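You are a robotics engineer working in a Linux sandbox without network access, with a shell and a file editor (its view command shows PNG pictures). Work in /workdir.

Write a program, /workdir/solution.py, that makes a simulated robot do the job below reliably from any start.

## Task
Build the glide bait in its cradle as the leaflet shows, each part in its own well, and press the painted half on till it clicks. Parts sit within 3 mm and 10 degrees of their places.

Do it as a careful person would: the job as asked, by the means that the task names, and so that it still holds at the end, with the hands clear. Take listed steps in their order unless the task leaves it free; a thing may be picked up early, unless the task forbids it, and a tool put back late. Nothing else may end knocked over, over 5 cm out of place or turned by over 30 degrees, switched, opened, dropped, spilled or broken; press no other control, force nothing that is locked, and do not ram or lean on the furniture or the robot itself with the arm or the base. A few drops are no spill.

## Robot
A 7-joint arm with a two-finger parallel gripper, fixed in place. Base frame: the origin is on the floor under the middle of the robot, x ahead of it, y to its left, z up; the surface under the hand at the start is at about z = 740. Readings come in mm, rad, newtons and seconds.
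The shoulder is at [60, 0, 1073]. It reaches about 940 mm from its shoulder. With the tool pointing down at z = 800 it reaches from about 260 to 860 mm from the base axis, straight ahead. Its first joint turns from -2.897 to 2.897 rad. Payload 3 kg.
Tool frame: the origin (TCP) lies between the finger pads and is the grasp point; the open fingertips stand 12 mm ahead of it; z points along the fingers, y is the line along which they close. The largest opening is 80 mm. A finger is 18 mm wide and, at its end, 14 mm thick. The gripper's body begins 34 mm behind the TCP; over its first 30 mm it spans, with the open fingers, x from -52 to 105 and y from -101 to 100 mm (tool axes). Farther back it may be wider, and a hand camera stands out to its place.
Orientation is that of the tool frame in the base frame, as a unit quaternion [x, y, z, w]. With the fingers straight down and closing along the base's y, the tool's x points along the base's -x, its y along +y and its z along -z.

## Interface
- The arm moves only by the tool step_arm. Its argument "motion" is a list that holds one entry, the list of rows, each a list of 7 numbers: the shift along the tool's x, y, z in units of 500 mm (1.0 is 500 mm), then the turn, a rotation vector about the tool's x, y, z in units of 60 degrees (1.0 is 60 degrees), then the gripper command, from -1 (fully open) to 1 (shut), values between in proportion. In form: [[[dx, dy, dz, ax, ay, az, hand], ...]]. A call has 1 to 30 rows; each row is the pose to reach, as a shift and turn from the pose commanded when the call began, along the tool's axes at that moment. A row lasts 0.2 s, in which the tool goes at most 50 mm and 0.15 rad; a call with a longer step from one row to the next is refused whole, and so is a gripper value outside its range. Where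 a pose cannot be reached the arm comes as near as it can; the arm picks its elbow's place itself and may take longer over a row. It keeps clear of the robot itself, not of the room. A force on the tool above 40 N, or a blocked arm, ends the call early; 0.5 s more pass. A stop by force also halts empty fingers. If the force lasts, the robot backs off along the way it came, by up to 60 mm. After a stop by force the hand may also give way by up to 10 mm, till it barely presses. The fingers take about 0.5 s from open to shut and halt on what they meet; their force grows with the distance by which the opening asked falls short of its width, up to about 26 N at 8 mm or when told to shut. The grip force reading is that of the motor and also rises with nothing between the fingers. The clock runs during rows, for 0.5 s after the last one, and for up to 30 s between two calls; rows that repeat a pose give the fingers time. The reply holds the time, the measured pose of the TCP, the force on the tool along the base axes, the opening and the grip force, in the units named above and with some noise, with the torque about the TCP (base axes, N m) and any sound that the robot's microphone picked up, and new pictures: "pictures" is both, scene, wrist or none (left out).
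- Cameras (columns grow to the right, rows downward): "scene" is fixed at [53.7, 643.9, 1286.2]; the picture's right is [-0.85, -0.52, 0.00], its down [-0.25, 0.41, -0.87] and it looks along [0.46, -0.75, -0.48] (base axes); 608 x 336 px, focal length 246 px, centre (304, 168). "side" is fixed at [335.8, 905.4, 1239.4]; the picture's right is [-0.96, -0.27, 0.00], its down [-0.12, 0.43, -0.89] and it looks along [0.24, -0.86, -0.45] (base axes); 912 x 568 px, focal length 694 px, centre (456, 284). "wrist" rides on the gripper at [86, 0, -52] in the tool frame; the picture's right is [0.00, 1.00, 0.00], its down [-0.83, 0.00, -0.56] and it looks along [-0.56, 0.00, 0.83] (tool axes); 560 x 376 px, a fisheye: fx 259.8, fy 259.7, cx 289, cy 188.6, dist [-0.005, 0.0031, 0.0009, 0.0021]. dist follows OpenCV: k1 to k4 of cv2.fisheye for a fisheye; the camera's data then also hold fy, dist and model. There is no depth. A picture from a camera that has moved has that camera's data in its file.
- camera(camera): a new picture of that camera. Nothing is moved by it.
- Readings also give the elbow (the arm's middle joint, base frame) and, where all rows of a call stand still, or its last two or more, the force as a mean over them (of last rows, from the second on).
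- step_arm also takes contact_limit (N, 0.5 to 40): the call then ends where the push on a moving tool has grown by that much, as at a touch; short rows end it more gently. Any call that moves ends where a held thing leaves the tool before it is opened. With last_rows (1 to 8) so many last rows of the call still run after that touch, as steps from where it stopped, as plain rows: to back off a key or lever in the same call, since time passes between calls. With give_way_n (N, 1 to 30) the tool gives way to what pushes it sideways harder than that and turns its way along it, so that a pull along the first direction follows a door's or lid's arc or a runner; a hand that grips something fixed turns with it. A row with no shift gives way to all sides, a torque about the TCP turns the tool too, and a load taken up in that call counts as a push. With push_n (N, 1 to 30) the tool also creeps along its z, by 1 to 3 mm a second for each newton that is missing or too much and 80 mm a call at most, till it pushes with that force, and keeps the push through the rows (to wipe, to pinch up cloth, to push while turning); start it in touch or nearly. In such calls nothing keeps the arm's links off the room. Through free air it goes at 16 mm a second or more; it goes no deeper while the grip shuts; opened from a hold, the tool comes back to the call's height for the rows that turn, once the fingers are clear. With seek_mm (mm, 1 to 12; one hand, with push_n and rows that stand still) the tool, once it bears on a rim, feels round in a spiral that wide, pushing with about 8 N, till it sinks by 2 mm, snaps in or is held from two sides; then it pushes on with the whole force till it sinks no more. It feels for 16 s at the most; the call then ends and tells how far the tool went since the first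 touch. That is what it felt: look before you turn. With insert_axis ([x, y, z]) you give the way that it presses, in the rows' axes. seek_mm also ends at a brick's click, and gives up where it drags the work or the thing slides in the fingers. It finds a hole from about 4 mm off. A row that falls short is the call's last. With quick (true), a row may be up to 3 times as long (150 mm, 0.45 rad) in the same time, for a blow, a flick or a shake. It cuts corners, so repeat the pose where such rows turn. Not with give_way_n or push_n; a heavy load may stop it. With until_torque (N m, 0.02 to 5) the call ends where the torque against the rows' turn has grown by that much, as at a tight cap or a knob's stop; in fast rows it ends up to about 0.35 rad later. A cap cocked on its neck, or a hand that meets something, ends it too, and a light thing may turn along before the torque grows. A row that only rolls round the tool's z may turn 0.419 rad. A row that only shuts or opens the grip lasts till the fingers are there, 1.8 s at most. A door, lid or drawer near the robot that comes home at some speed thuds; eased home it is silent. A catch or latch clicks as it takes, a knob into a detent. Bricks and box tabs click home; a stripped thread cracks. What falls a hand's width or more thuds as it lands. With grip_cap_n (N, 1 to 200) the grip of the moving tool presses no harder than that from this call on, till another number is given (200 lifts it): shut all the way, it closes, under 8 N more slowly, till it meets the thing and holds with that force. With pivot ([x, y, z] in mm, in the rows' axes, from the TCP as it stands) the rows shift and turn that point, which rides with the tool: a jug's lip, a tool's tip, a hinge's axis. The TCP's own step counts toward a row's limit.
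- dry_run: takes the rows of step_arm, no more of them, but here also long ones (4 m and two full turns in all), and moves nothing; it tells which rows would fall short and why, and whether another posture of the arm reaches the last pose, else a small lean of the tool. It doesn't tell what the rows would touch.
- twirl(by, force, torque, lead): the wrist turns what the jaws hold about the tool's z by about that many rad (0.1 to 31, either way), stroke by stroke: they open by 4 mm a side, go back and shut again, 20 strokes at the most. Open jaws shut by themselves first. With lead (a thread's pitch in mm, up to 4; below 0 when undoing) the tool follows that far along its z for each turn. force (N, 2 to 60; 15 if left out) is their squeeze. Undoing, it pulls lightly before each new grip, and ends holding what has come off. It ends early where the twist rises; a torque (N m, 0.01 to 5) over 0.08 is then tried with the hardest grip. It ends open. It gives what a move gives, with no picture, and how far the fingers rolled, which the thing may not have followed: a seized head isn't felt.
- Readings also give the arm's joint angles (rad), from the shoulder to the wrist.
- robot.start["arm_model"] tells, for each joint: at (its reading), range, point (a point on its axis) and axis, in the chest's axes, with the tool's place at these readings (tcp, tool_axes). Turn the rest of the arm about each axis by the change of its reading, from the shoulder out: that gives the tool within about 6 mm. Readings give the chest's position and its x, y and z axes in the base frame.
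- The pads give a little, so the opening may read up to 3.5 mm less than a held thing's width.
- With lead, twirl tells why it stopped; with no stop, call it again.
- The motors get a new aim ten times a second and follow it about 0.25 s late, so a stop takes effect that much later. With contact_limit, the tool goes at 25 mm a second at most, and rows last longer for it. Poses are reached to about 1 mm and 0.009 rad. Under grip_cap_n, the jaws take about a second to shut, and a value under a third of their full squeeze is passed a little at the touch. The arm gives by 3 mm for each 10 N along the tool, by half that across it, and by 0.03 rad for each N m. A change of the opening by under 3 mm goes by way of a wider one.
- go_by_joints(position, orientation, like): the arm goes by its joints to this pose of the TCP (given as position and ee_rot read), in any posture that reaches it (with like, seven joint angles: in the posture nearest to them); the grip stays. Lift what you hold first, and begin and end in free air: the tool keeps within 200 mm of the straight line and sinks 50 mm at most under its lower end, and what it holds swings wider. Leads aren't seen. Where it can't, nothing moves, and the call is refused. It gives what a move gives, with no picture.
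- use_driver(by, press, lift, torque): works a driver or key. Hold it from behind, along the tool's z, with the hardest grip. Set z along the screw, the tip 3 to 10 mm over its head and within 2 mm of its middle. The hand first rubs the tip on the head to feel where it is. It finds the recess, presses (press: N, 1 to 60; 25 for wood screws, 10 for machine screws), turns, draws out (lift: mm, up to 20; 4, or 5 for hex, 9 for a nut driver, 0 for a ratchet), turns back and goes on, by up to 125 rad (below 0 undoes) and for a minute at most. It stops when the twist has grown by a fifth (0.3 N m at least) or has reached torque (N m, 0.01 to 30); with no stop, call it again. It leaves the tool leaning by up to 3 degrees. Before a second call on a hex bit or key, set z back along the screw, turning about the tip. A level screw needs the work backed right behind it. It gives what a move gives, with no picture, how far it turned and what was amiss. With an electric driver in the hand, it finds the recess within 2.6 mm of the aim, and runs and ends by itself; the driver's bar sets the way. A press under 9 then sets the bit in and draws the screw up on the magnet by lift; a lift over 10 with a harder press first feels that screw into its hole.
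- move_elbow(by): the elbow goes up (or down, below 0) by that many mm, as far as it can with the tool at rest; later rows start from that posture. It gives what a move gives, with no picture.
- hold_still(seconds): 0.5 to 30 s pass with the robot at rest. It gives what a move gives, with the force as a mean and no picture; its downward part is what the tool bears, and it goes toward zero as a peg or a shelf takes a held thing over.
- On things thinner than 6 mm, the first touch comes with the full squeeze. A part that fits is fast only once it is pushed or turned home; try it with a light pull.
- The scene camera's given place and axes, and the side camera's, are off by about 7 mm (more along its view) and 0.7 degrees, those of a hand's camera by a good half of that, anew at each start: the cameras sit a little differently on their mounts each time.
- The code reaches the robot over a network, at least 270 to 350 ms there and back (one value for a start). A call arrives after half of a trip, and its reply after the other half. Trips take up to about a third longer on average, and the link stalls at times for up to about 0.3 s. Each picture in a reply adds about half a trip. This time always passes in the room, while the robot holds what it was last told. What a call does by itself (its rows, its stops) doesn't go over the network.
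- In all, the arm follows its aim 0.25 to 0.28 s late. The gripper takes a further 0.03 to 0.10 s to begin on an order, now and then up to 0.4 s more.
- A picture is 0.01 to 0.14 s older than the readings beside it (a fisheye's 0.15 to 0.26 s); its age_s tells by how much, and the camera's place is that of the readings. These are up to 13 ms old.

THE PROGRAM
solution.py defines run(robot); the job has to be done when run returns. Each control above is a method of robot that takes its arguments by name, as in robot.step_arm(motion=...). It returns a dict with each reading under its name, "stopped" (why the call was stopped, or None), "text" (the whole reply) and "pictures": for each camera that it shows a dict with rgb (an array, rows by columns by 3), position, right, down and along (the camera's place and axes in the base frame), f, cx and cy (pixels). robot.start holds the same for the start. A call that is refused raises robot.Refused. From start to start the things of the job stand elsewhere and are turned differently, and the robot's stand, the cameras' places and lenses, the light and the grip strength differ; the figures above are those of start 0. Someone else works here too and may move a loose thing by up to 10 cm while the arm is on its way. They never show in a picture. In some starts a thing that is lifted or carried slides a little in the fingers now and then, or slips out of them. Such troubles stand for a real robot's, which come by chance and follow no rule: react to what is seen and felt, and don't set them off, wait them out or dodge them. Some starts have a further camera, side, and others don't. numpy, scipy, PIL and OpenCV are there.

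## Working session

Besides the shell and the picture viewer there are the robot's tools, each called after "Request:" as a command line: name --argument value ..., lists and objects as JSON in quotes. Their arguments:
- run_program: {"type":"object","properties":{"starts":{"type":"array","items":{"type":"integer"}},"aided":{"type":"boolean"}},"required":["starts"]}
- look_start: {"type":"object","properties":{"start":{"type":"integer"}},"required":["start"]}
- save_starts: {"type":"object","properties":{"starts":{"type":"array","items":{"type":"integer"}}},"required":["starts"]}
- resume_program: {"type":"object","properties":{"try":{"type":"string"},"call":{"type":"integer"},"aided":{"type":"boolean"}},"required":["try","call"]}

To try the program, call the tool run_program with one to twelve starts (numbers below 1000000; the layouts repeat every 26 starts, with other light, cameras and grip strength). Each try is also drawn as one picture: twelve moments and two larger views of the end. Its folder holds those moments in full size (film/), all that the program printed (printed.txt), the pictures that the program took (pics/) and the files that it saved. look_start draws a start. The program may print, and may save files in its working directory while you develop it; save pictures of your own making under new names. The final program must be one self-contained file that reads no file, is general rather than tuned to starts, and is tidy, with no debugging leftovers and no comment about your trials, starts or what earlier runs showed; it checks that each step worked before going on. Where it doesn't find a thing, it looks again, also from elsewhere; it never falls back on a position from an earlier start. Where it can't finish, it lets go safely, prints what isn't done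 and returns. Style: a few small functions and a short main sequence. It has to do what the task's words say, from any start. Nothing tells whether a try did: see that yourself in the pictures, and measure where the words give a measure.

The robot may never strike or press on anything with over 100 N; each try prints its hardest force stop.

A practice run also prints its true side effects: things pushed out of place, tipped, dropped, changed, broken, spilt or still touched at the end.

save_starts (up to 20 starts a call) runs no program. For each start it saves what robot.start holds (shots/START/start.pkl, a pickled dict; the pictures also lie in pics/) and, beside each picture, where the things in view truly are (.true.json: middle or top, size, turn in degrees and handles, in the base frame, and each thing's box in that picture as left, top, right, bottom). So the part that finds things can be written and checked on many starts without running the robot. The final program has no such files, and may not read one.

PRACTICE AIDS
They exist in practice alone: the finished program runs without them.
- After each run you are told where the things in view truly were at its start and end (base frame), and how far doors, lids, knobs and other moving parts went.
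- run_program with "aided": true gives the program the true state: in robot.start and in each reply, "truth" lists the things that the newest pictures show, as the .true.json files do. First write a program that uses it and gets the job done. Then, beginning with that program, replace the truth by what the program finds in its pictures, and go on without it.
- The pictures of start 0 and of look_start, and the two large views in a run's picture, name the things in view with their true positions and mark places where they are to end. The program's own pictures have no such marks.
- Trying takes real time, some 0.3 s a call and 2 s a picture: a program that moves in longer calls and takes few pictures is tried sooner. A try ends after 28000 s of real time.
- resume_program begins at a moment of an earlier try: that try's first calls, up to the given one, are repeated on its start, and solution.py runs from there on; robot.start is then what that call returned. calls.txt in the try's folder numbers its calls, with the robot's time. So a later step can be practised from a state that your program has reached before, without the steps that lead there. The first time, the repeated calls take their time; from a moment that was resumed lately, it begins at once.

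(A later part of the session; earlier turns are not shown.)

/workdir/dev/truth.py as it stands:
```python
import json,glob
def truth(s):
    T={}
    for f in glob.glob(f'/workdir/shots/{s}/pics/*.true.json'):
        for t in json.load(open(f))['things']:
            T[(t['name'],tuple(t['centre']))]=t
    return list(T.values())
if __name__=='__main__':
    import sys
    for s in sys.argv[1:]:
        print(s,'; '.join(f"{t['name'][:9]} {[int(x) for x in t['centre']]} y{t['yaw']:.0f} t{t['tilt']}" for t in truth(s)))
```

```bash
cd /workdir && cat src/60_plan.py
```

```text
# ------------------------------------------------------------------------------------------------- planning
def route(bench, start, end, opening, **carried):
    """The lowest clear way between two tool poses, as the poses to go through."""
    ways = [[end]]
    for lift, back in grid([0, 15, 35, 70, 120, 180], [0, 50, 120]):
        top = max(start[2, 3], end[2, 3]) + lift
        ways.append([pose(at_height(T[:2, 3] - back * unit(T[:2, 3] - SHOULDER[:2]), top), T[:3, :3])
                     for T in (start, end)] + [end])
    steps = [path([start, *way], 9, 5) for way in ways]
    gaps = np.split(bench.room(np.concatenate([[start, end], *steps]), opening, **carried),
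                    np.cumsum([2] + [len(s) for s in steps[:-1]]))
    enough = min(gaps[0].min() - 0.5, 8)
    faults = [max(enough - gap.min(), 0) + 0.5 * (~in_reach(s, -4)).sum() for gap, s in zip(gaps[1:], steps)]
    return ways[np.argmin(faults)]


def awkwardness(tools):
    """A cost for tool poses that lean, twist the wrist or lie at the edge of the arm's reach."""
    q = to_turns(tools)
    roll = q[:, 5] - azimuth(q[:, :3]) - WRIST_MIDDLE
    return np.square(norm(q[:, 3:5], axis=1) / 30) + np.square(roll / 150) ** 2 + 0.7 * ~in_reach(tools, 14)


def next_look(bench, thing, earlier, tool, opening):
    """A tool pose for a close picture of the thing from another side than in the earlier views."""
    size = norm(thing.outline[:, :2] - thing.middle[:2], axis=1).max()
    yaw, pitch, farther, right, up = grid(np.arange(0, 360, 15), [-20, 0, 15], [0, 25, 60, 110], [-28, 0, 28],
                                          [-5, 19]).T
    yaw = yaw + to_turns(tool)[5]
    tools = aimed(thing.middle, rot(z=yaw) @ rot(y=pitch) @ DOWN, 90 + 0.8 * size + farther, right, up)
    rays = apply(tools, [CAMERA_AT])[:, 0] - thing.middle
    cost = farther / 25 + awkwardness(tools) + np.maximum(angle(rays, UP) - 30, 0) / 8 + 0.5 * (right == 0)
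    cost += abs(to_turns(tools)[:, 5] - to_turns(tool)[5]) / 70
    if earlier:
        cost += np.maximum(50 - np.min([angle(rays, view.eye - thing.middle) for view in earlier], 0), 0) / 6
    cost[~in_reach(tools, 6) | (bench.room(tools, opening) < 8)] = np.inf
    if np.isinf(cost.min()):
        raise Trouble("there is no room for a look")
    return tools[cost.argmin()]


def grips_on(kind, side, width, face, pitches):
    """The grips on two faces of a peg, whose half sizes are given; `side` turns y across them."""
    pitch, deep, aside = grid(pitches, np.arange(-5, 8), np.arange(-10, 11, 2)).T
    tools = pose(R=side @ rot(y=pitch) @ DOWN) @ pose(np.c_[aside, 0 * deep, deep - TIP])
    touching = grid(np.linspace(-face[0], face[0], 6), [0], np.linspace(-face[1], face[1], 16)) @ side.T
    x, _, z = np.moveaxis(apply(inv(tools), touching), -1, 0)
    cover = np.clip(np.minimum(FINGER_HALF - abs(x), TIP - z) / 2 + 0.5, 0, 1).mean(1) * face[1] / 7.5
    x, y, z = np.moveaxis(apply(inv(tools), SHAPES[kind].points), -1, 0)
    in_the_way = (abs(y) > width / 2 + 0.3) & (abs(x) < FINGER_HALF + 1.1) & (z < TIP + 1.1) | (z < -28)
    ok = (cover > 0.12) & ~in_the_way.any(1)
    cost = 14 * np.maximum(0.38 - cover, 0) + np.square(aside / 7) + np.maximum(deep - 3, 0) / 10
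    return tools[ok], np.full(ok.sum(), width), cost[ok]


@cache
def grips(kind):
    """The ways to hold a part: tool poses in its frame, the widths between the fingers, and costs."""
    if kind in RADII:
        r = RADII[kind]
        sets = [(rot(), 2 * r, (1, 7.5), np.arange(-90, 90, 5)), (rot(x=90), 18, (0.7 * r, 0.7 * r), [0])]
    else:
        sets = [(rot(z=turn), *((12, (2.5, 7.5)) if turn % 180 else (6, (5, 7.5))), np.arange(-180, 180, 6))
                for turn in (0, 90, 180, 270)]
        sets += [(rot(x=turn) @ rot(y=90), 18, (2, 5), np.arange(0, 360, 15)) for turn in (-90, 90)]
    return [np.concatenate(column) for column in zip(*[grips_on(kind, *one) for one in sets])]


def righted(kind, T):
    """The part's pose and those into which the closing fingers would tip a leaning peg, each with the angle and
    with the width that the fingers have to close on for it."""
    up, found = T[2, :3], [(T, 0, 0)]
    for k, width, axis in ((0, 12, (0, 1, 0)), (1, 6, (-1, 0, 0))) if kind not in RADII else ():
        lean = np.degrees(np.arctan(up[k] / (up[2] + 1e-9)))
        if 6 < abs(lean) < 52 and abs(up[1 - k]) < 0.6:
            foot = pose(np.eye(3)[k] * (1 - width / 2) * np.sign(up[k]) - 9 * UP * np.sign(up[2]))
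            found += [(T @ foot @ pose(R=rot(*np.multiply(axis, share * lean))) @ inv(foot), abs(share * lean), width)
                      for share in (0.35, 0.7, 1)]
    return found


class Plan:
    """How to take a part: the tool's pose for it, the grip in the part's frame, and where the part is to go."""

    def __init__(self, pick, grip, width, opening, place, cost):
        self.pick, self.grip, self.width, self.opening = pick, grip, width, opening
        self.place, self.cost = place, cost


def cheapest(bench, tools, costs, opening, without):
    """For each grip (a column of tool poses), the best of those that are in reach and clear: its row and cost."""
    costs = np.where(-tools[..., 2, 2] > 0.55, costs, np.inf)
    open_ = np.isfinite(costs)
    costs[open_] += np.where(in_reach(tools[open_]), awkwardness(tools[open_]), np.inf)
    openings = np.broadcast_to(opening, costs.shape)
    for width in np.unique(openings):
        chosen = np.isfinite(costs) & (openings == width)
        if chosen.any():
            fingers, hand = bench.gaps(tools[chosen], width, without)
            costs[chosen] += np.where(np.minimum(fingers, hand) > 0.6, 0.5 / np.maximum(fingers, 0.6)
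                                      + 2 / (np.maximum(hand, 0) + 1), np.inf)
    return costs.argmin(0), costs.min(0)


def plan_move(bench, thing, places, place_costs, into_well):
    """The best way to take the thing to one of the places (poses of the part), or None."""
    kind = thing.kinds[0]
    holds, widths, costs = grips(kind)
    short = np.maximum(1 - apply(holds, [(-FINGER_HALF, 0, TIP), (FINGER_HALF, 0, TIP)])[..., 2].min(1), 0)
    if into_well:
        costs = np.where((short < 4) & (holds[:, 2, 2] < -0.8), costs + short / 2.5, np.inf)
    usable = np.flatnonzero(np.isfinite(costs))
    variants = [(T @ S, *rest) for T, *rest in righted(kind, thing.T) for S in equals(kind)]
    starts, tips, needed = map(np.array, zip(*variants))
    tipping = np.where((needed[:, None] == widths[usable]) | (tips[:, None] == 0), tips[:, None] / 14, np.inf)
    gaps = 8 + 2 * np.round(tips / 5)[:, None]
    picks = starts[:, None] @ holds[usable]
    rows, pick_costs = cheapest(bench, picks, tipping + costs[usable], widths[usable] + gaps, thing)
    order = np.argsort(pick_costs)[:np.isfinite(pick_costs).sum()]
    turns = np.unique(np.round(holds[usable[order], :3, :3], 3) + 0, axis=0, return_inverse=True)[1]
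    best = [k for turn in np.unique(turns) for k in order[turns == turn][:40 if into_well else 12]]
    if not best:
        return None
    chosen = usable[best]
    ends = places[:, None] @ pose(short[chosen, None] * UP * into_well)
    spots, total = cheapest(bench, ends @ holds[chosen], place_costs[:, None] + pick_costs[best], widths[chosen], thing)
    k = total.argmin()
    if np.isinf(total[k]):
        return None
    row, g = rows[best[k]], chosen[k]
    return Plan(picks[row, best[k]], holds[g], widths[g], widths[g] + gaps[row, 0], ends[spots[k], k], total[k])


def plan_insertion(bench, thing, well):
    places = bench.well(well) @ np.array([S for S in equals(well[0]) if S[2, 2] > 0])
    return plan_move(bench, thing, places, np.zeros(len(places)), True)


def free_spot(bench, thing):
    """A point of the table in front of the cradle with nothing near it."""
    heights = bench.heights(thing)
    spots = [xy for xy in grid([0, 90, -90, 180, -180, 270, -270], [-160, -210])
             if heights[cells(xy + grid(*[np.arange(-80, 81, 2)] * 2))].max() < BOARD_Z - 1]
    if not spots:
        raise Trouble("there is no room on the table")
    spot = min(spots, key=lambda xy: norm(xy - bench.local(thing.middle)[:2] / 3))
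    return apply(bench.frame, at_height(spot, TABLE_Z))


def standing(kind, R, spot):
    """The poses of a part, turned by R, that just touches the table at the spot."""
    return pose(spot - (R[..., 2, :] @ SHAPES[kind].points.T).min(-1)[..., None] * UP, R)


def plan_parking(bench, thing):
    """A way to stand the thing up on a free spot of the table, or else to lay it there."""
    kind, spot = thing.kinds[0], free_spot(bench, thing)
    tilts = np.array([(0, 0), (6, 0), (-6, 0), (0, 6), (0, -6), (0, 12), (0, -12)])
    upright = rot(*tilts.T), np.square(norm(tilts, axis=1) / 6)
    as_it_lies = (thing.T @ equals(kind))[:, :3, :3], np.zeros(len(equals(kind)))
    for stances, costs in upright, as_it_lies:
        yaw, k = grid(np.arange(0, 360, 30), np.arange(len(costs))).T
        plan = plan_move(bench, thing, standing(kind, rot(z=yaw) @ stances[k], spot), costs[k], False)
        if plan:
            return plan


def plan_fetching(bench, thing):
    """A way to bring a part out of a far or tight place, holding it by whatever comes between the fingers."""
    kind, plans = thing.kinds[0], []
    yaw, pitch, roll, aside, high = grid(np.arange(0, 360, 10), [-32, -20, 0, 20, 32, 42, 50], [-12, 0, 12],
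                                         [-14, -7, 0, 7, 14], [1.5, 5, 10]).T
    R = rot(z=yaw) @ rot(y=pitch) @ rot(x=roll) @ DOWN
    tools = pose(thing.T[:3, 3], R) @ pose(np.c_[aside, 0 * aside, 0 * aside - TIP])
    lowest = apply(tools, finger_points(24))[..., 2].min(1)
    tools = tools @ pose(((thing.outline[:, 2].min() + high - lowest) / R[:, 2, 2])[:, None] * UP)
    for tool in tools[in_reach(tools)]:
        x, y, z = apply(inv(tool), thing.outline).T
        between, firm = (abs(x) < FINGER_HALF + 1.5) & (z < TIP + 1.5), (abs(x) < FINGER_HALF - 1) & (z < TIP - 2)
        if firm.sum() > 10 and np.ptp(y[between]) < 50 and z.min() > -28:
            tool = tool @ pose((0, (y[between].min() + y[between].max()) / 2, 0))
            plans.append((tool, 40 / firm.sum() + np.ptp(y[between]) / 10, 4 * np.ceil(np.ptp(y[between]) / 4) + 6))
    if plans:
        tools, costs, openings = map(np.array, zip(*plans))
        costs = cheapest(bench, tools[None], costs[None], openings[None], thing)[1]
        if np.isfinite(costs.min()):
            pick, spot = tools[costs.argmin()], free_spot(bench, thing)
            place = standing(kind, rot(z=azimuth(spot) - azimuth(pick[:3, 3])) @ thing.T[:3, :3], spot)
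            return Plan(pick, inv(thing.T) @ pick, None, openings[costs.argmin()], place, costs.min())
```

```bash
cd /workdir && cat src/70_job.py
```

```text
# ------------------------------------------------------------------------------------------------- looking
def way(arm, bench, end, **carried):
    return route(bench, arm.aim, end, arm.reply["opening"], **carried)


def overview(arm, bench, name):
    """The rough pose of the cradle or of a half, from high above."""
    for turn in (22, -8, 52):
        tool = pose(SHOULDER * (1, 1, 0) + rot(z=turn) @ (516, 0, 1020), rot(z=turn) @ DOWN)
        view = arm.picture(*way(arm, bench, tool) if bench else [tool])
        T, likely = spot(name, view, TABLE_TOP + (33 if name == "lower half" else 23))
        note("spot", name, T[:3, 3], heading(T), likely)  #dev
        if likely > 0.5:
            return T
    raise Trouble(f"the {name} is not to be seen")


def look_over(arm, bench, T, count):
    """Pictures of a large thing from poses that differ as much as can be."""
    along, yaw, pitch, right = grid([-75, 0, 75], np.linspace(-1, 1, 9) * (30 + 10 * count), [-12, 0, 28], [-20, 20]).T
    R = rot(z=azimuth(T[:3, 3]) + WRIST_MIDDLE + yaw) @ rot(y=pitch) @ DOWN
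    tools = aimed(apply(T, along[:, None] * (1, 0, 0)), R, 165, right, 12)
    tools = tools[in_reach(tools, 10) & (bench.room(tools, 80) > 15)]
    if not len(tools):
        raise Trouble("there is no room for a look")
    q, chosen = to_turns(tools) / (100, 100, 100, 25, 25, 80), [awkwardness(tools).argmin()]
    while len(chosen) < count:
        chosen.append(norm(q[:, None] - q[chosen], axis=2).min(1).argmax())
    return [arm.picture(*way(arm, bench, tools[k])) for k in sorted(chosen, key=lambda k: q[k, 5])]


def locate_large(arm, bench, name, T=None, calibrate=False):
    """The exact pose of the cradle or of a half, which is expected at T, if that is given."""
    shape, mount = SHAPES[name], arm.mount.copy()
    for _ in range(3):
        T = overview(arm, bench, name) if T is None else T
        tag("cal" if calibrate else name)  #dev
        views, found = look_over(arm, bench, T, 8 if calibrate else 3), []
        for start in T, T @ pose(R=rot(z=180)):
            arm.mount[:] = mount
            T = fit(shape, start, views, (14, 10, 7, 5, 3, 2, 1.4, 1, 1), (30, 30, 10, 2, 2, 10), calibrate)
            found.append((match(shape, T, views)[0], T, arm.mount.copy()))
        share, T, arm.mount[:] = max(found, key=lambda item: item[0])
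        note("located", name, T[:3, 3], rotvec(T), [f[0] for f in found])  #dev
        if share > 0.7:
            return T
        T, arm.mount[:] = None, mount
    raise Trouble(f"the {name} could not be located")


def get_bearings(arm):
    """Finds the bench and the halves, and calibrates the camera on the way."""
    frame = raised(overview(arm, None, "cradle"), -CRADLE_Z)
    bench = Bench(frame if apply(inv(frame), SHOULDER)[1] < 0 else frame @ pose(R=rot(z=180)))
    bench.put_half("painted half", overview(arm, bench, "painted half"))
    bench.put_half("lower half", locate_large(arm, bench, "lower half", calibrate=True))
    note("mount", arm.mount[:3, 3] - CAMERA_AT @ CAMERA_AXES, rotvec(arm.mount))  #dev
    bench.frame = levelled(locate_large(arm, bench, "cradle", bench.frame))
    return bench


def survey(arm, bench, shift=0):
    """Goes over the whole bench and lists the loose parts."""
    views = []
    tag("survey")  #dev
    for k, x in enumerate((-390, -220, 50, 230, 410)):
        for y in (-190, -70, 50, 170)[::(-1) ** (k + 1)]:
            tool = bench.frame @ pose((x + shift, y + 86 - shift, TABLE_Z + 147), rot(z=90) @ DOWN)
            while not in_reach(tool, 8) and norm(tool[:2, 3]) > 500:
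                tool[:2, 3] -= 10 * unit(tool[:2, 3] - SHOULDER[:2])
            views.append(arm.picture(*way(arm, bench, tool)))
    bench.take_stock(views)
    note("stock", [(t.kinds[0][:3], *bench.local(t.middle)[:2].round().astype(int).tolist(), round(float(t.weight), 2)) for t in bench.loose if t.weight > 0.17])  #dev


def locate(arm, bench, thing):
    """Finds out what the thing is and how it lies.  Returns the pictures of it, or None if nothing is there."""
    views = []
    tag("locate")  #dev
    for count in (2, 3, 4):
        while len(views) < count:
            tool = next_look(bench, thing, views, arm.aim, arm.reply["opening"])
            views.append(arm.picture(*way(arm, bench, tool)))
        kind, T = identify(thing.kinds, views, thing.middle, bench.grounds(thing.middle), leaning=count > 2)
        if RADII.get(kind) == 6:
            kind = min(("weight", "rattle"), key=lambda kind: norm(tint_at(T[:3, 3], views, bench.grey) - TINTS[kind]))
        share, length = match(SHAPES[kind], T, views)
        note("see", thing.kinds, kind, bench.local(T[:3, 3]), "up", T[2, :3], share, length, tint_at(T[:3, 3], views, bench.grey), T=T, kind=kind)  #dev
        if share > 0.55:
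            thing.put(kind, rested(kind, T))
            bench.loose = [other for other in bench.loose if other.T is not None or not thing.covers(other.middle)]
            return views
    bench.loose.remove(thing)


def find(arm, bench, kind):
    """A loose part of the kind, located, and the pictures of it."""
    for shift in (0, 25, None):
        for thing in sorted(bench.loose, key=lambda thing: -thing.weight):
            if kind in thing.kinds and thing in bench.loose:
                views = locate(arm, bench, thing)
                if views and thing.kinds == [kind]:
                    return thing, views
        if shift is not None:
            survey(arm, bench, shift)
    raise Trouble(f"no {kind} is to be found")


def check_face(bench, views):
    """Makes sure that the lower half is still in its place, and follows its play in the cradle."""
    shape = face_shape([well for well in LEAFLET if well not in bench.seated])
    T = fit(shape, bench.frame, views, (2, 1.4, 1), (0.5, 0.5, 0.05, 0.02, 0.02, 0.3))
    note("face", (inv(bench.frame) @ T)[:3, 3], heading(inv(bench.frame) @ T), match(shape, T, views))  #dev
    return T


def seat_height(bench, well, views):
    """How far the part in the well stands above its place; infinite if it is not seen there."""
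    shape = SHAPES[well[0]]
    found = [fit(shape, raised(bench.well(well), z), views, (2, 1.4, 1), (0.3, 0.3, 3, 2, 2, 2), held=True)
             for z in (0, 3, 6, 9)]
    T = max(found, key=lambda T: match(shape, T, views, held=True)[0])
    note("seat", (inv(bench.well(well)) @ T)[:3, 3], rotvec(inv(bench.well(well)) @ T), match(shape, T, views, held=True))  #dev
    return bench.local(T[:3, 3])[2] if match(shape, T, views, held=True)[0] > 0.4 else np.inf


# ------------------------------------------------------------------------------------------------- handling
def drawn_back(tool, by=25):
    return tool @ pose((0, 0, -by))


def close_on(arm, tool, width):
    """Brings the open fingers to the pose, shuts them and checks that they hold something of that width."""
    arm.settle(drawn_back(tool, 10))
    touched = not arm.move(tool @ inv(drawn_back(tool, 10)) @ arm.aim, step=4, contact_limit=3)
    miss = apply(inv(arm.tool), tool[:3, 3])
    note("approach", touched, miss, arm.reply["ft_force"])  #dev
    if norm(miss) > 3:
        raise Trouble("the fingers met something on their way")
    arm.fingers(0)
    note("closed", arm.reply["opening"], width, arm.reply["ft_force"])  #dev
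    if not arm.holds(width):
        raise Trouble("the fingers did not close on the part as planned")
    return pose(miss * (1, 0, 1))


def take(arm, bench, thing, plan, views):
    """Picks a part up.  Returns its pose in the tool's frame."""
    shape = SHAPES[thing.kinds[0]]
    arm.fingers(plan.opening)
    tag("hover")  #dev
    view = arm.picture(*way(arm, bench, drawn_back(plan.pick)))
    T = fit(shape, thing.T, views + [view], (1.4, 1), (2, 2, 2, 3, 3, 3), held=True)
    note("hover", T[:3, 3] - thing.T[:3, 3], match(shape, T, [view], held=True), T=T, kind=thing.kinds[0])  #dev
    if match(shape, T, [view], held=True)[0] < 0.4:
        raise Trouble("the part is not where it was")
    held = close_on(arm, pose(T[:3, 3] - thing.T[:3, 3]) @ plan.pick, plan.width) @ inv(plan.grip)
    arm.go(raised(arm.aim, 20), step=10)
    return held


def carry(arm, bench, thing, tool, held):
    """Brings what the fingers hold to the tool's pose.  Returns a picture from there."""
    load = apply(held, SHAPES[thing.kinds[0]].points[::3])
    tag("carry")  #dev
    view = arm.picture(*way(arm, bench, tool, without=thing, load=load))
    note("carried", arm.reply["opening"], T=arm.tool @ held, kind=thing.kinds[0])  #dev
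    if arm.reply["opening"] < 2:
        raise Trouble(f"the {thing.kinds[0]} slipped out of the fingers")
    return view


def lower(arm, tool, limit):
    """Lowers the tool to a pose, or till it meets that force.  Returns how far short it stays."""
    arm.move(pose((tool[2, 3] - arm.tool[2, 3] - 0.5) * UP) @ arm.aim, step=3, contact_limit=limit)
    note("lowered", arm.tool[:3, 3] - tool[:3, 3], arm.reply["ft_force"], bool(arm.reply["stopped"]))  #dev
    return arm.tool[2, 3] - tool[2, 3]


def feel_in(arm, tool, force=10):
    """Feels round for the hole under the held thing.  Returns how far short of its pose the tool stays."""
    arm.send([arm.aim] * 3, push_n=force, seek_mm=4, insert_axis=(-arm.aim[2, :3]).tolist())
    note("felt", arm.tool[:3, 3] - tool[:3, 3], arm.reply["text"].splitlines()[-1][:200])  #dev
    return arm.tool[2, 3] - tool[2, 3]


def let_go(arm, by=5):
    """Opens the fingers a little and draws them back.  Returns a picture from there."""
    arm.fingers(min(arm.reply["opening"] + by, 80))
    tag("let go")  #dev
    return arm.picture(drawn_back(arm.aim))


def park(arm, bench, thing, place, held):
    """Sets the held part down on the table."""
    tool = place @ inv(held)
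    carry(arm, bench, thing, raised(tool, 12), held)
    lower(arm, raised(tool, -3), 2.5)
    thing.put(thing.kinds[0], arm.tool @ held).weight = 2
    let_go(arm, 14)


def insert(arm, bench, thing, well, plan, held):
    """Sets the held part into its well, or else aside.  Tells whether it is in."""
    tool = plan.place @ inv(held)
    view = carry(arm, bench, thing, raised(tool, 22), held)
    check_face(bench, [view])
    arm.settle(raised(tool, 12))
    if lower(arm, tool, 8) > 4 and feel_in(arm, tool) > 4:
        arm.go(raised(arm.aim, 22), step=10)
        park(arm, bench, thing, standing(well[0], plan.place[:3, :3], free_spot(bench, thing)), held)
        return False
    bench.loose.remove(thing)
    bench.seated[well] = thing.put(well[0], bench.well(well))
    seat_height(bench, well, [let_go(arm)])
    return True


def back_off(arm):
    """After a mishap: lets go of what may be left between the fingers and rises."""
    arm.fingers(max(arm.reply["opening"] + 5, arm.grip))
    arm.move(raised(arm.aim, 40), step=15)


def fill(arm, bench, well):
    """Gets a part into the well, by way of the table if it cannot be held for that where it lies."""
    for _ in range(8):
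        thing, views = find(arm, bench, well[0])
        try:
            plan = plan_insertion(bench, thing, well)
            other = None
            if not plan or plan.cost > 7 and thing.weight < 2:
                other = plan_parking(bench, thing) or plan_fetching(bench, thing)
            p = other or plan  #dev
            if p: note("plan", well, "park" if other else "insert", p.cost, p.width, p.opening, "lean", angle(p.pick[:3, 2], -UP), angle((p.place @ p.grip)[:3, 2], -UP), "grip", p.grip[:3, 3])  #dev
            if other:
                park(arm, bench, thing, other.place, take(arm, bench, thing, other, views))
            elif not plan:
                raise Trouble("the fingers have no room")
            elif insert(arm, bench, thing, well, plan, take(arm, bench, thing, plan, views)):
                return
        except Trouble as trouble:
            print(f"{well[0]}: {trouble}")
            back_off(arm)
    raise Trouble(f"a {well[0]} is not in its well")


# ------------------------------------------------------------------------------------------------- the halves
def half_grip(bench, name, place):
    """The tool's pose in the frame of a half: low on the lower half, the tips just under the painted half's rim."""
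    grips = pose((*HALF_GRIP, 1 if name == "lower half" else TIP - 3), rot(z=np.array([0, 180])) @ DOWN)
    return grips[(awkwardness(bench.halves[name].T @ grips) + awkwardness(place @ grips)).argmin()]


def move_half(arm, bench, name, place):
    """Takes a half by its edges and lowers it to the place, going by how it is seen to sit in the fingers."""
    half, shape, grip = bench.halves[name], SHAPES[name], half_grip(bench, name, place)
    arm.fingers(74)
    tag("half hover")  #dev
    view = arm.picture(*way(arm, bench, drawn_back(half.T @ grip, 40)))
    note("half hover", match(shape, half.T, [view]))  #dev
    if match(shape, half.T, [view])[0] < 0.5:
        raise Trouble("it is not where it was")
    held = close_on(arm, half.T @ grip, 58) @ inv(grip)
    arm.go(pose((place[2, 3] - half.T[2, 3] + 35) * UP) @ arm.aim, raised(place @ grip, 35), step=20)
    for _ in range(3):
        tag("half held")  #dev
        view = arm.picture(raised(place @ inv(held), 18))
        T = fit(shape, arm.tool @ held, [view], (14, 10, 7, 5, 3, 2, 1.4, 1), (8, 1, 2, 2, 4, 3), held=True)
        note("in hand", (inv(arm.tool @ held) @ T)[:3, 3], rotvec(inv(arm.tool @ held) @ T), match(shape, T, [view], held=True), arm.reply["opening"], T=T, kind=name)  #dev
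        held = inv(arm.tool) @ T
        arm.settle(raised(place @ inv(held), 12))
        if lower(arm, place @ inv(held), 6) < 3:
            break
    let_go(arm, 14)


def seat_lower_half(arm, bench):
    for _ in range(4):
        try:
            move_half(arm, bench, "lower half", bench.frame)
        except Trouble as trouble:
            print(f"lower half: {trouble}")
            back_off(arm)
        T = locate_large(arm, bench, "lower half", bench.frame)
        bench.put_half("lower half", T)
        off = inv(bench.frame) @ T
        note("lower half off", off[:3, 3], rotvec(off))  #dev
        if norm(apply(off, at_height(OUTLINE, 0)) - at_height(OUTLINE, 0), axis=1).max() < 3:
            bench.frame = levelled(T)
            return
    raise Trouble("the lower half is not in the cradle")


def draw_forward(arm, bench):
    """Draws the painted half away from the leaflet if the hand has no room there.  Tells whether it did."""
    half, pulls = bench.halves["painted half"], np.arange(0, 24, 2)
    shifts = pose(-pulls[:, None] * bench.frame[:3, 1])
    hand = list(bench.gaps(shifts @ half.T @ half_grip(bench, "painted half", bench.frame), 74))[1]
    note("pull", hand)  #dev
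    if hand[0] > 0:
        return False
    shift = shifts[np.argmax(np.append(hand[:-1] > 0, True))] @ shifts[2]
    hook = drawn_back(half.T @ pose((HALF_GRIP[0], 39, 0), rot(z=-3) @ rot(x=12) @ rot(z=90) @ DOWN), TIP)
    arm.fingers(60)
    arm.go(*way(arm, bench, raised(hook, 25)))
    if lower(arm, hook, 3) < 3:
        arm.move(shift @ arm.aim, step=4, contact_limit=8)
    arm.go(shifts[2] @ inv(shifts[4]) @ arm.aim, raised(shifts[2] @ inv(shifts[4]) @ arm.aim, 30))
    half.put("painted half", shift @ half.T)
    return True


def press(arm, bench, point, force):
    """Presses with the shut fingertips on a point of the bench frame.  Returns the height at which they end."""
    tools = bench.frame @ pose(np.add(point, TIP * UP), rot(z=np.arange(0, 360, 90)) @ DOWN)
    tool = tools[awkwardness(tools).argmin()]
    arm.fingers(0)
    arm.go(*way(arm, bench, raised(tool, 16)))
    lower(arm, raised(tool, -2), 4)
    arm.send([arm.aim] * 15, push_n=force)
    note("pressed", bench.local(arm.tool[:3, 3]) - (0, 0, TIP), arm.reply["ft_force"], arm.reply["text"].splitlines()[-3:])  #dev
    arm.go(raised(arm.aim, 20))


def close_bait(arm, bench):
    half = bench.halves["painted half"]
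    half.put("painted half", locate_large(arm, bench, "painted half", half.T))
    if draw_forward(arm, bench):
        half.put("painted half", locate_large(arm, bench, "painted half", half.T))
    move_half(arm, bench, "painted half", raised(bench.frame, 6))
    half.put("painted half", locate_large(arm, bench, "painted half", bench.frame))
    note("lid", (inv(bench.frame) @ half.T)[:3, 3], rotvec(inv(bench.frame) @ half.T))  #dev
    for x in (-15, -90, 70):
        press(arm, bench, (x, -2, HALF_THICK if x == -15 else 11), 30)
    half.put("painted half", locate_large(arm, bench, "painted half", bench.frame))
    note("lid", (inv(bench.frame) @ half.T)[:3, 3], rotvec(inv(bench.frame) @ half.T))  #dev


def run(robot):
    arm = Arm(robot)
    try:
        bench = get_bearings(arm)
        seat_lower_half(arm, bench)
        survey(arm, bench)
        for well in LEAFLET:
            checkpoint(arm, bench)  #dev
            fill(arm, bench, well)
        checkpoint(arm, bench)  #dev
        close_bait(arm, bench)
    except Trouble as trouble:
        print("Not done:", trouble)
    back_off(arm)
```

```bash
cd /workdir && cat dev/rec.py dev/ns.py dev/brief.py dev/plantest.py dev/build.sh; ls runs/013_start9; ls shots | head -40
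```

```text
# ================================================================= development only
import pickle as _pk, traceback as _tb, time as _tm, copy as _cp
np.set_printoptions(suppress=True, linewidth=250, precision=1)
_NOTES, _STATES = [], []
def _fmt(a):
    if isinstance(a, (float, np.floating)): return '%.2f' % a
    if isinstance(a, (tuple, list)): return '(' + ' '.join(map(_fmt, a)) + ')'
    if isinstance(a, np.ndarray) and a.size == 3 and abs(a).max() <= 1.001: return np.array2string(a, precision=2)
    return str(a)
def note(*a, **kw):
    line = '%d t%.0f ' % (len(_ROBOT.log) - 1, _ROBOT.log[-1][2].get('t', 0)) + ' '.join(map(_fmt, a))
    _NOTES.append((len(_ROBOT.log) - 1, line, a[0], kw))
    open('notes.txt', 'a').write(line + '\n')
def tag(t): _ROBOT.tag = t
def checkpoint(arm, bench):
    f = lambda t: (t.kinds, t.outline, t.weight, t.T)
    _STATES.append(dict(call=len(_ROBOT.log) - 1, mount=arm.mount.copy(), aim=arm.aim, grip=arm.grip, frame=bench.frame, ground=bench.ground, grey=bench.grey,
                        halves={k: f(t) for k, t in bench.halves.items()}, loose=[f(t) for t in bench.loose], seated={k: f(t) for k, t in bench.seated.items()}))
class _Rec:
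    def __init__(s, robot):
        s._r, s.Refused, s.start, s.log, s.tag = robot, robot.Refused, robot.start, [], ''
        s._keep('start', {}, robot.start)
    def _keep(s, name, kw, rep):
        r = dict(rep); r['pictures'] = {}
        for c, p in (rep.get('pictures') or {}).items():
            if c == 'wrist':
                p = dict(p); p['rgb'] = cv2.imencode('.png', p['rgb'])[1]; r['pictures'][c] = p
        s.log.append((name, kw, r, s.tag))
    def __getattr__(s, name):
        def call(**kw):
            rep = getattr(s._r, name)(**kw); s._keep(name, kw, rep); return rep
        return call
_run = run
def run(robot):
    global _ROBOT
    r = _ROBOT = _Rec(robot); t = _tm.process_time(); w = _tm.time()
    try: _run(r)
    except Exception: print(_tb.format_exc()[-1500:])
    _pk.dump(r.log, open('log.pkl', 'wb')); _pk.dump((_NOTES, _STATES), open('notes.pkl', 'wb'))
    print('calls', len(r.log) - 1, 'pictures', sum(1 for l in r.log if l[2]['pictures']), 'cpu %.0f wall %.0f' % (_tm.process_time() - t, _tm.time() - w), 'sim', r.log[-1][2].get('t'))
"""loads the src pieces into one namespace for offline work"""
import glob,sys,pickle,os
sys.path.insert(0,'/workdir/dev')
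for _f in sorted(glob.glob('/workdir/src/*.py')): exec(compile(open(_f).read(),_f,'exec'))
from sheet import sheet
np.set_printoptions(suppress=True,linewidth=170,precision=2)
def bright(im,k=None):
    k=k or 230/np.percentile(im,99);return np.clip(im*k,0,255).astype(np.uint8)
def new_mount(): return pose([0,42.0,-92.3])@np.eye(4)
def overlay(view,items,centre,half=None,n=240,**sight):
    c=view.project(np.array(centre,float)); half=half or 45
    k=n/(2*half); M=np.array([[k,0,n/2-k*c[0]],[0,k,n/2-k*c[1]]])
    im=bright(cv2.warpAffine(view.rgb,M,(n,n),flags=cv2.INTER_CUBIC))
    for shape,T,col in items:
        uv=seen_edges(shape,T,view,**sight)[1]
        for q in uv*k+M[:,2]: cv2.circle(im,tuple((q*8).astype(int).tolist()),6,col,-1,cv2.LINE_AA,3)
    return im
def old_views(f,mount):
    V=[]
    for l in pickle.load(open(f,'rb')):
        pic=l['rep']['pictures']['wrist'];v=View(pic,pose(l['p'],l['R']),80,mount);v.tag=l['tag']
        v.given=pose(pic['position'],v.given[:3,:3]);V.append(v)
    return V
def load(run):
    L=pickle.load(open(glob.glob(f'/workdir/runs/{run}*/log.pkl')[0] if not run.endswith('.pkl') else run,'rb'))
    for l in L:
        for p in l[2]['pictures'].values(): p['rgb']=cv2.imdecode(p['rgb'],1)
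    return L
def views_of(L,mount=None):
    mount=pose(CAMERA_AT@CAMERA_AXES) if mount is None else mount;V=[]
    for k,(name,kw,r,tag) in enumerate(L):
        if r['pictures']:
            v=View(r['pictures']['wrist'],pose(r['position'],Rot.from_quat(r['ee_rot']).as_matrix()),r['opening'],mount);v.tag=tag;v.k=k;V.append(v)
    return V
from truth import truth
def true_bench(s):
    t=[t for t in truth(s) if t['name'].startswith('lower')][0]
    return pose([*t['centre'][:2],773],rot(z=t['yaw']))@pose([0,-103,6.4])
def calibrated(run,s):
    f=f'/workdir/dev/cache/{run}_mount.pkl';V=views_of(load(run))
    if os.path.exists(f): V[0].mount[:],T=pickle.load(open(f,'rb'));return V,T
    L=[v for v in V if v.tag=='cal'];face=face_shape(LEAFLET)
    T=fit(face,true_bench(s)@pose([0,103,-6.4]),L,(10,7,5,3,2,1.4,1,1),calibrate=True)
    print(s,T[:3,3],rotvec(T),V[0].mount[:3,3]-CAMERA_AT@CAMERA_AXES,rotvec(V[0].mount),np.round(match(face,T,L),2))
    for v in L: del v.tensor
    pickle.dump((V[0].mount,T),open(f,'wb'));return V,T
def note(*a,**k): pass
def tag(*a): pass
def notes(run): return pickle.load(open(glob.glob(f'/workdir/runs/{run}*/notes.pkl')[0],'rb'))
def bench_of(st):
    def f(x):
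        t=Thing(x[0],x[1],x[2]);t.T=x[3];return t
    b=Bench(st['frame']);b.ground=st['ground'];b.grey=st['grey'];b.halves={k:f(x) for k,x in st['halves'].items()};b.loose=[f(x) for x in st['loose']];b.seated={k:f(x) for k,x in st['seated'].items()}
    return b
import sys,re,glob
for run in sys.argv[1:]:
    f=glob.glob(f'/workdir/runs/{run}*/notes.txt')[0];print('==',f)
    out=''
    for l in open(f):
        l=re.sub(r'\s+',' ',l.strip()).replace('[ ','[').replace(' ]',']');w=l.split(' ',3);k=w[2]
        if k in('spot','face','carried','mount'): continue
        if k in ('hover','approach','closed','lowered','seat'):
            nums=re.findall(r'-?\d+\.?\d*',w[3])
            if k=='hover': out+=f' hov {nums[3]}'
            if k=='approach': out+=' app'+('!' if 'True' in l else '')+' '+','.join(nums[:3])
            if k=='closed': out+=f' w{nums[0]}'
            if k=='lowered': out+=f' low {nums[2]}'
            if k=='seat': out+=f' seat {nums[2]} {nums[6]}'
        else: out+='\n'+l[:170]
    print(out)
exec(open('/workdir/dev/ns.py').read())
import time
np.set_printoptions(precision=0)
NAMES={'grey':'weight','brass':'rattle','blue':'dowel','short':'hanger','long':'tie','green':'green fin','yellow':'yellow fin','red':'red fin','orange':'tail fin'}
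def true_things(s):
    out=[]
    for t in truth(s):
        k=NAMES.get(t['name'].split()[0])
        if not k: continue
        tilt=t['tilt'];up=unit(np.array(RESTS[k][0],float));ax=unit(np.cross(up,UP))
        if k=='hanger' and tilt>80: ax=np.array([0,1.,0]) if t['centre'][2] in(746,755) else np.array([-1.,0,0])
        if k=='tie' and tilt>80: ax=np.array([1.,0,0])
        R=rot(z=t['yaw'])@rot(*(ax*tilt));P=SHAPES[k].points@R.T
        T=pose(np.array(t['centre'])-(P.max(0)+P.min(0))/2,R)
        low=apply(T,SHAPES[k].points)[:,2].min();g=740 if low<745 else 749
        if abs(low-g)<3:T=raised(T,g-low)
        out.append((Thing([],None).put(k,T),tilt))
    return out
if __name__=='__main__':
  for s in map(int,sys.argv[1:]):
    B=true_bench(s) if s!=1 else true_bench(4);b=Bench(B);b.halves={'lower half':Thing([],None).put('lower half',B),'painted half':Thing([],None).put('painted half',B@pose([0,195,-22.4]))}
    b.ground=fixtures(pose((0,260,0)));stamp(b.ground,rectangle(-570,-455,130,235),CLOTH_TOP);stamp(b.ground,np.array([(472,150),(480,200),(520,238),(590,200),(590,130),(520,128.)]),CLOTH_TOP)
    th=true_things(s);b.loose=[t for t,_ in th];line=[];t0=time.time()
    for w in LEAFLET:
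        c=[(t,tl) for t,tl in th if t.kinds[0]==w[0] and t in b.loose]
        if c:
            t,tl=c[0];p=plan_insertion(b,t,w);tag=''
            if p is None or p.cost>7:
                q=plan_parking(b,t) or plan_fetching(b,t);tag='PARK' if p is None else 'PARK(%.0f)'%p.cost;p=q
            try: next_look(b,t,[],pose([500,0,900],DOWN),30)
            except Trouble: tag+=' NOLOOK'
            xy=b.local(t.middle)[:2]
            if p is None: line.append(f'   {w[0]} t{tl} {xy} FAIL\n')
            elif tag or p.cost>4.5: line.append(f"   {w[0]} t{tl} {xy} {tag} c{p.cost:.1f} w{p.width} lean {angle(p.pick[:3,2],-UP):.0f}/{angle((p.place@p.grip)[:3,2],-UP):.0f} res{angle(p.place[:3,2],UP):.0f} z{p.place[2,3]-B[2,3]:.0f}\n")
            else: pass
            n=0
            while p is not None and tag and n<3:
                n+=1;up=p.place[2,:3];up=UP if up[2]>.9 else up;t.put(w[0],pose(p.place[:3,3],swing(p.place[:3,:3]@up,UP)@p.place[:3,:3]))
                p=plan_insertion(b,t,w);tag=''
                if p is None: p=plan_parking(b,t) or plan_fetching(b,t);tag='PARK'
                if tag or p.cost>3.5: line.append(f"      then {tag} "+(f"c{p.cost:.1f} w{p.width} lean {angle(p.pick[:3,2],-UP):.0f}/{angle((p.place@p.grip)[:3,2],-UP):.0f} res{angle(p.place[:3,2],UP):.0f}\n" if p else 'FAIL\n'))
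            b.loose.remove(t)
        b.seated[w]=Thing([],None).put(w[0],b.well(w))
    print(s,'%.0fs'%(time.time()-t0),'\n'+''.join(line),end='')
#!/bin/bash
# build.sh [extra dev files]: concatenates the pieces into solution.py
cd /workdir; cat src/*.py "$@" > solution.py; python3 -m py_compile solution.py && wc -l solution.py
calls.txt
film
film.png
log.pkl
notes.pkl
notes.txt
pics
printed.txt
solution.py
0
1
10
11
12
13
14
15
16
17
18
19
2
20
21
22
23
24
25
3
4
5
6
7
8
9
```

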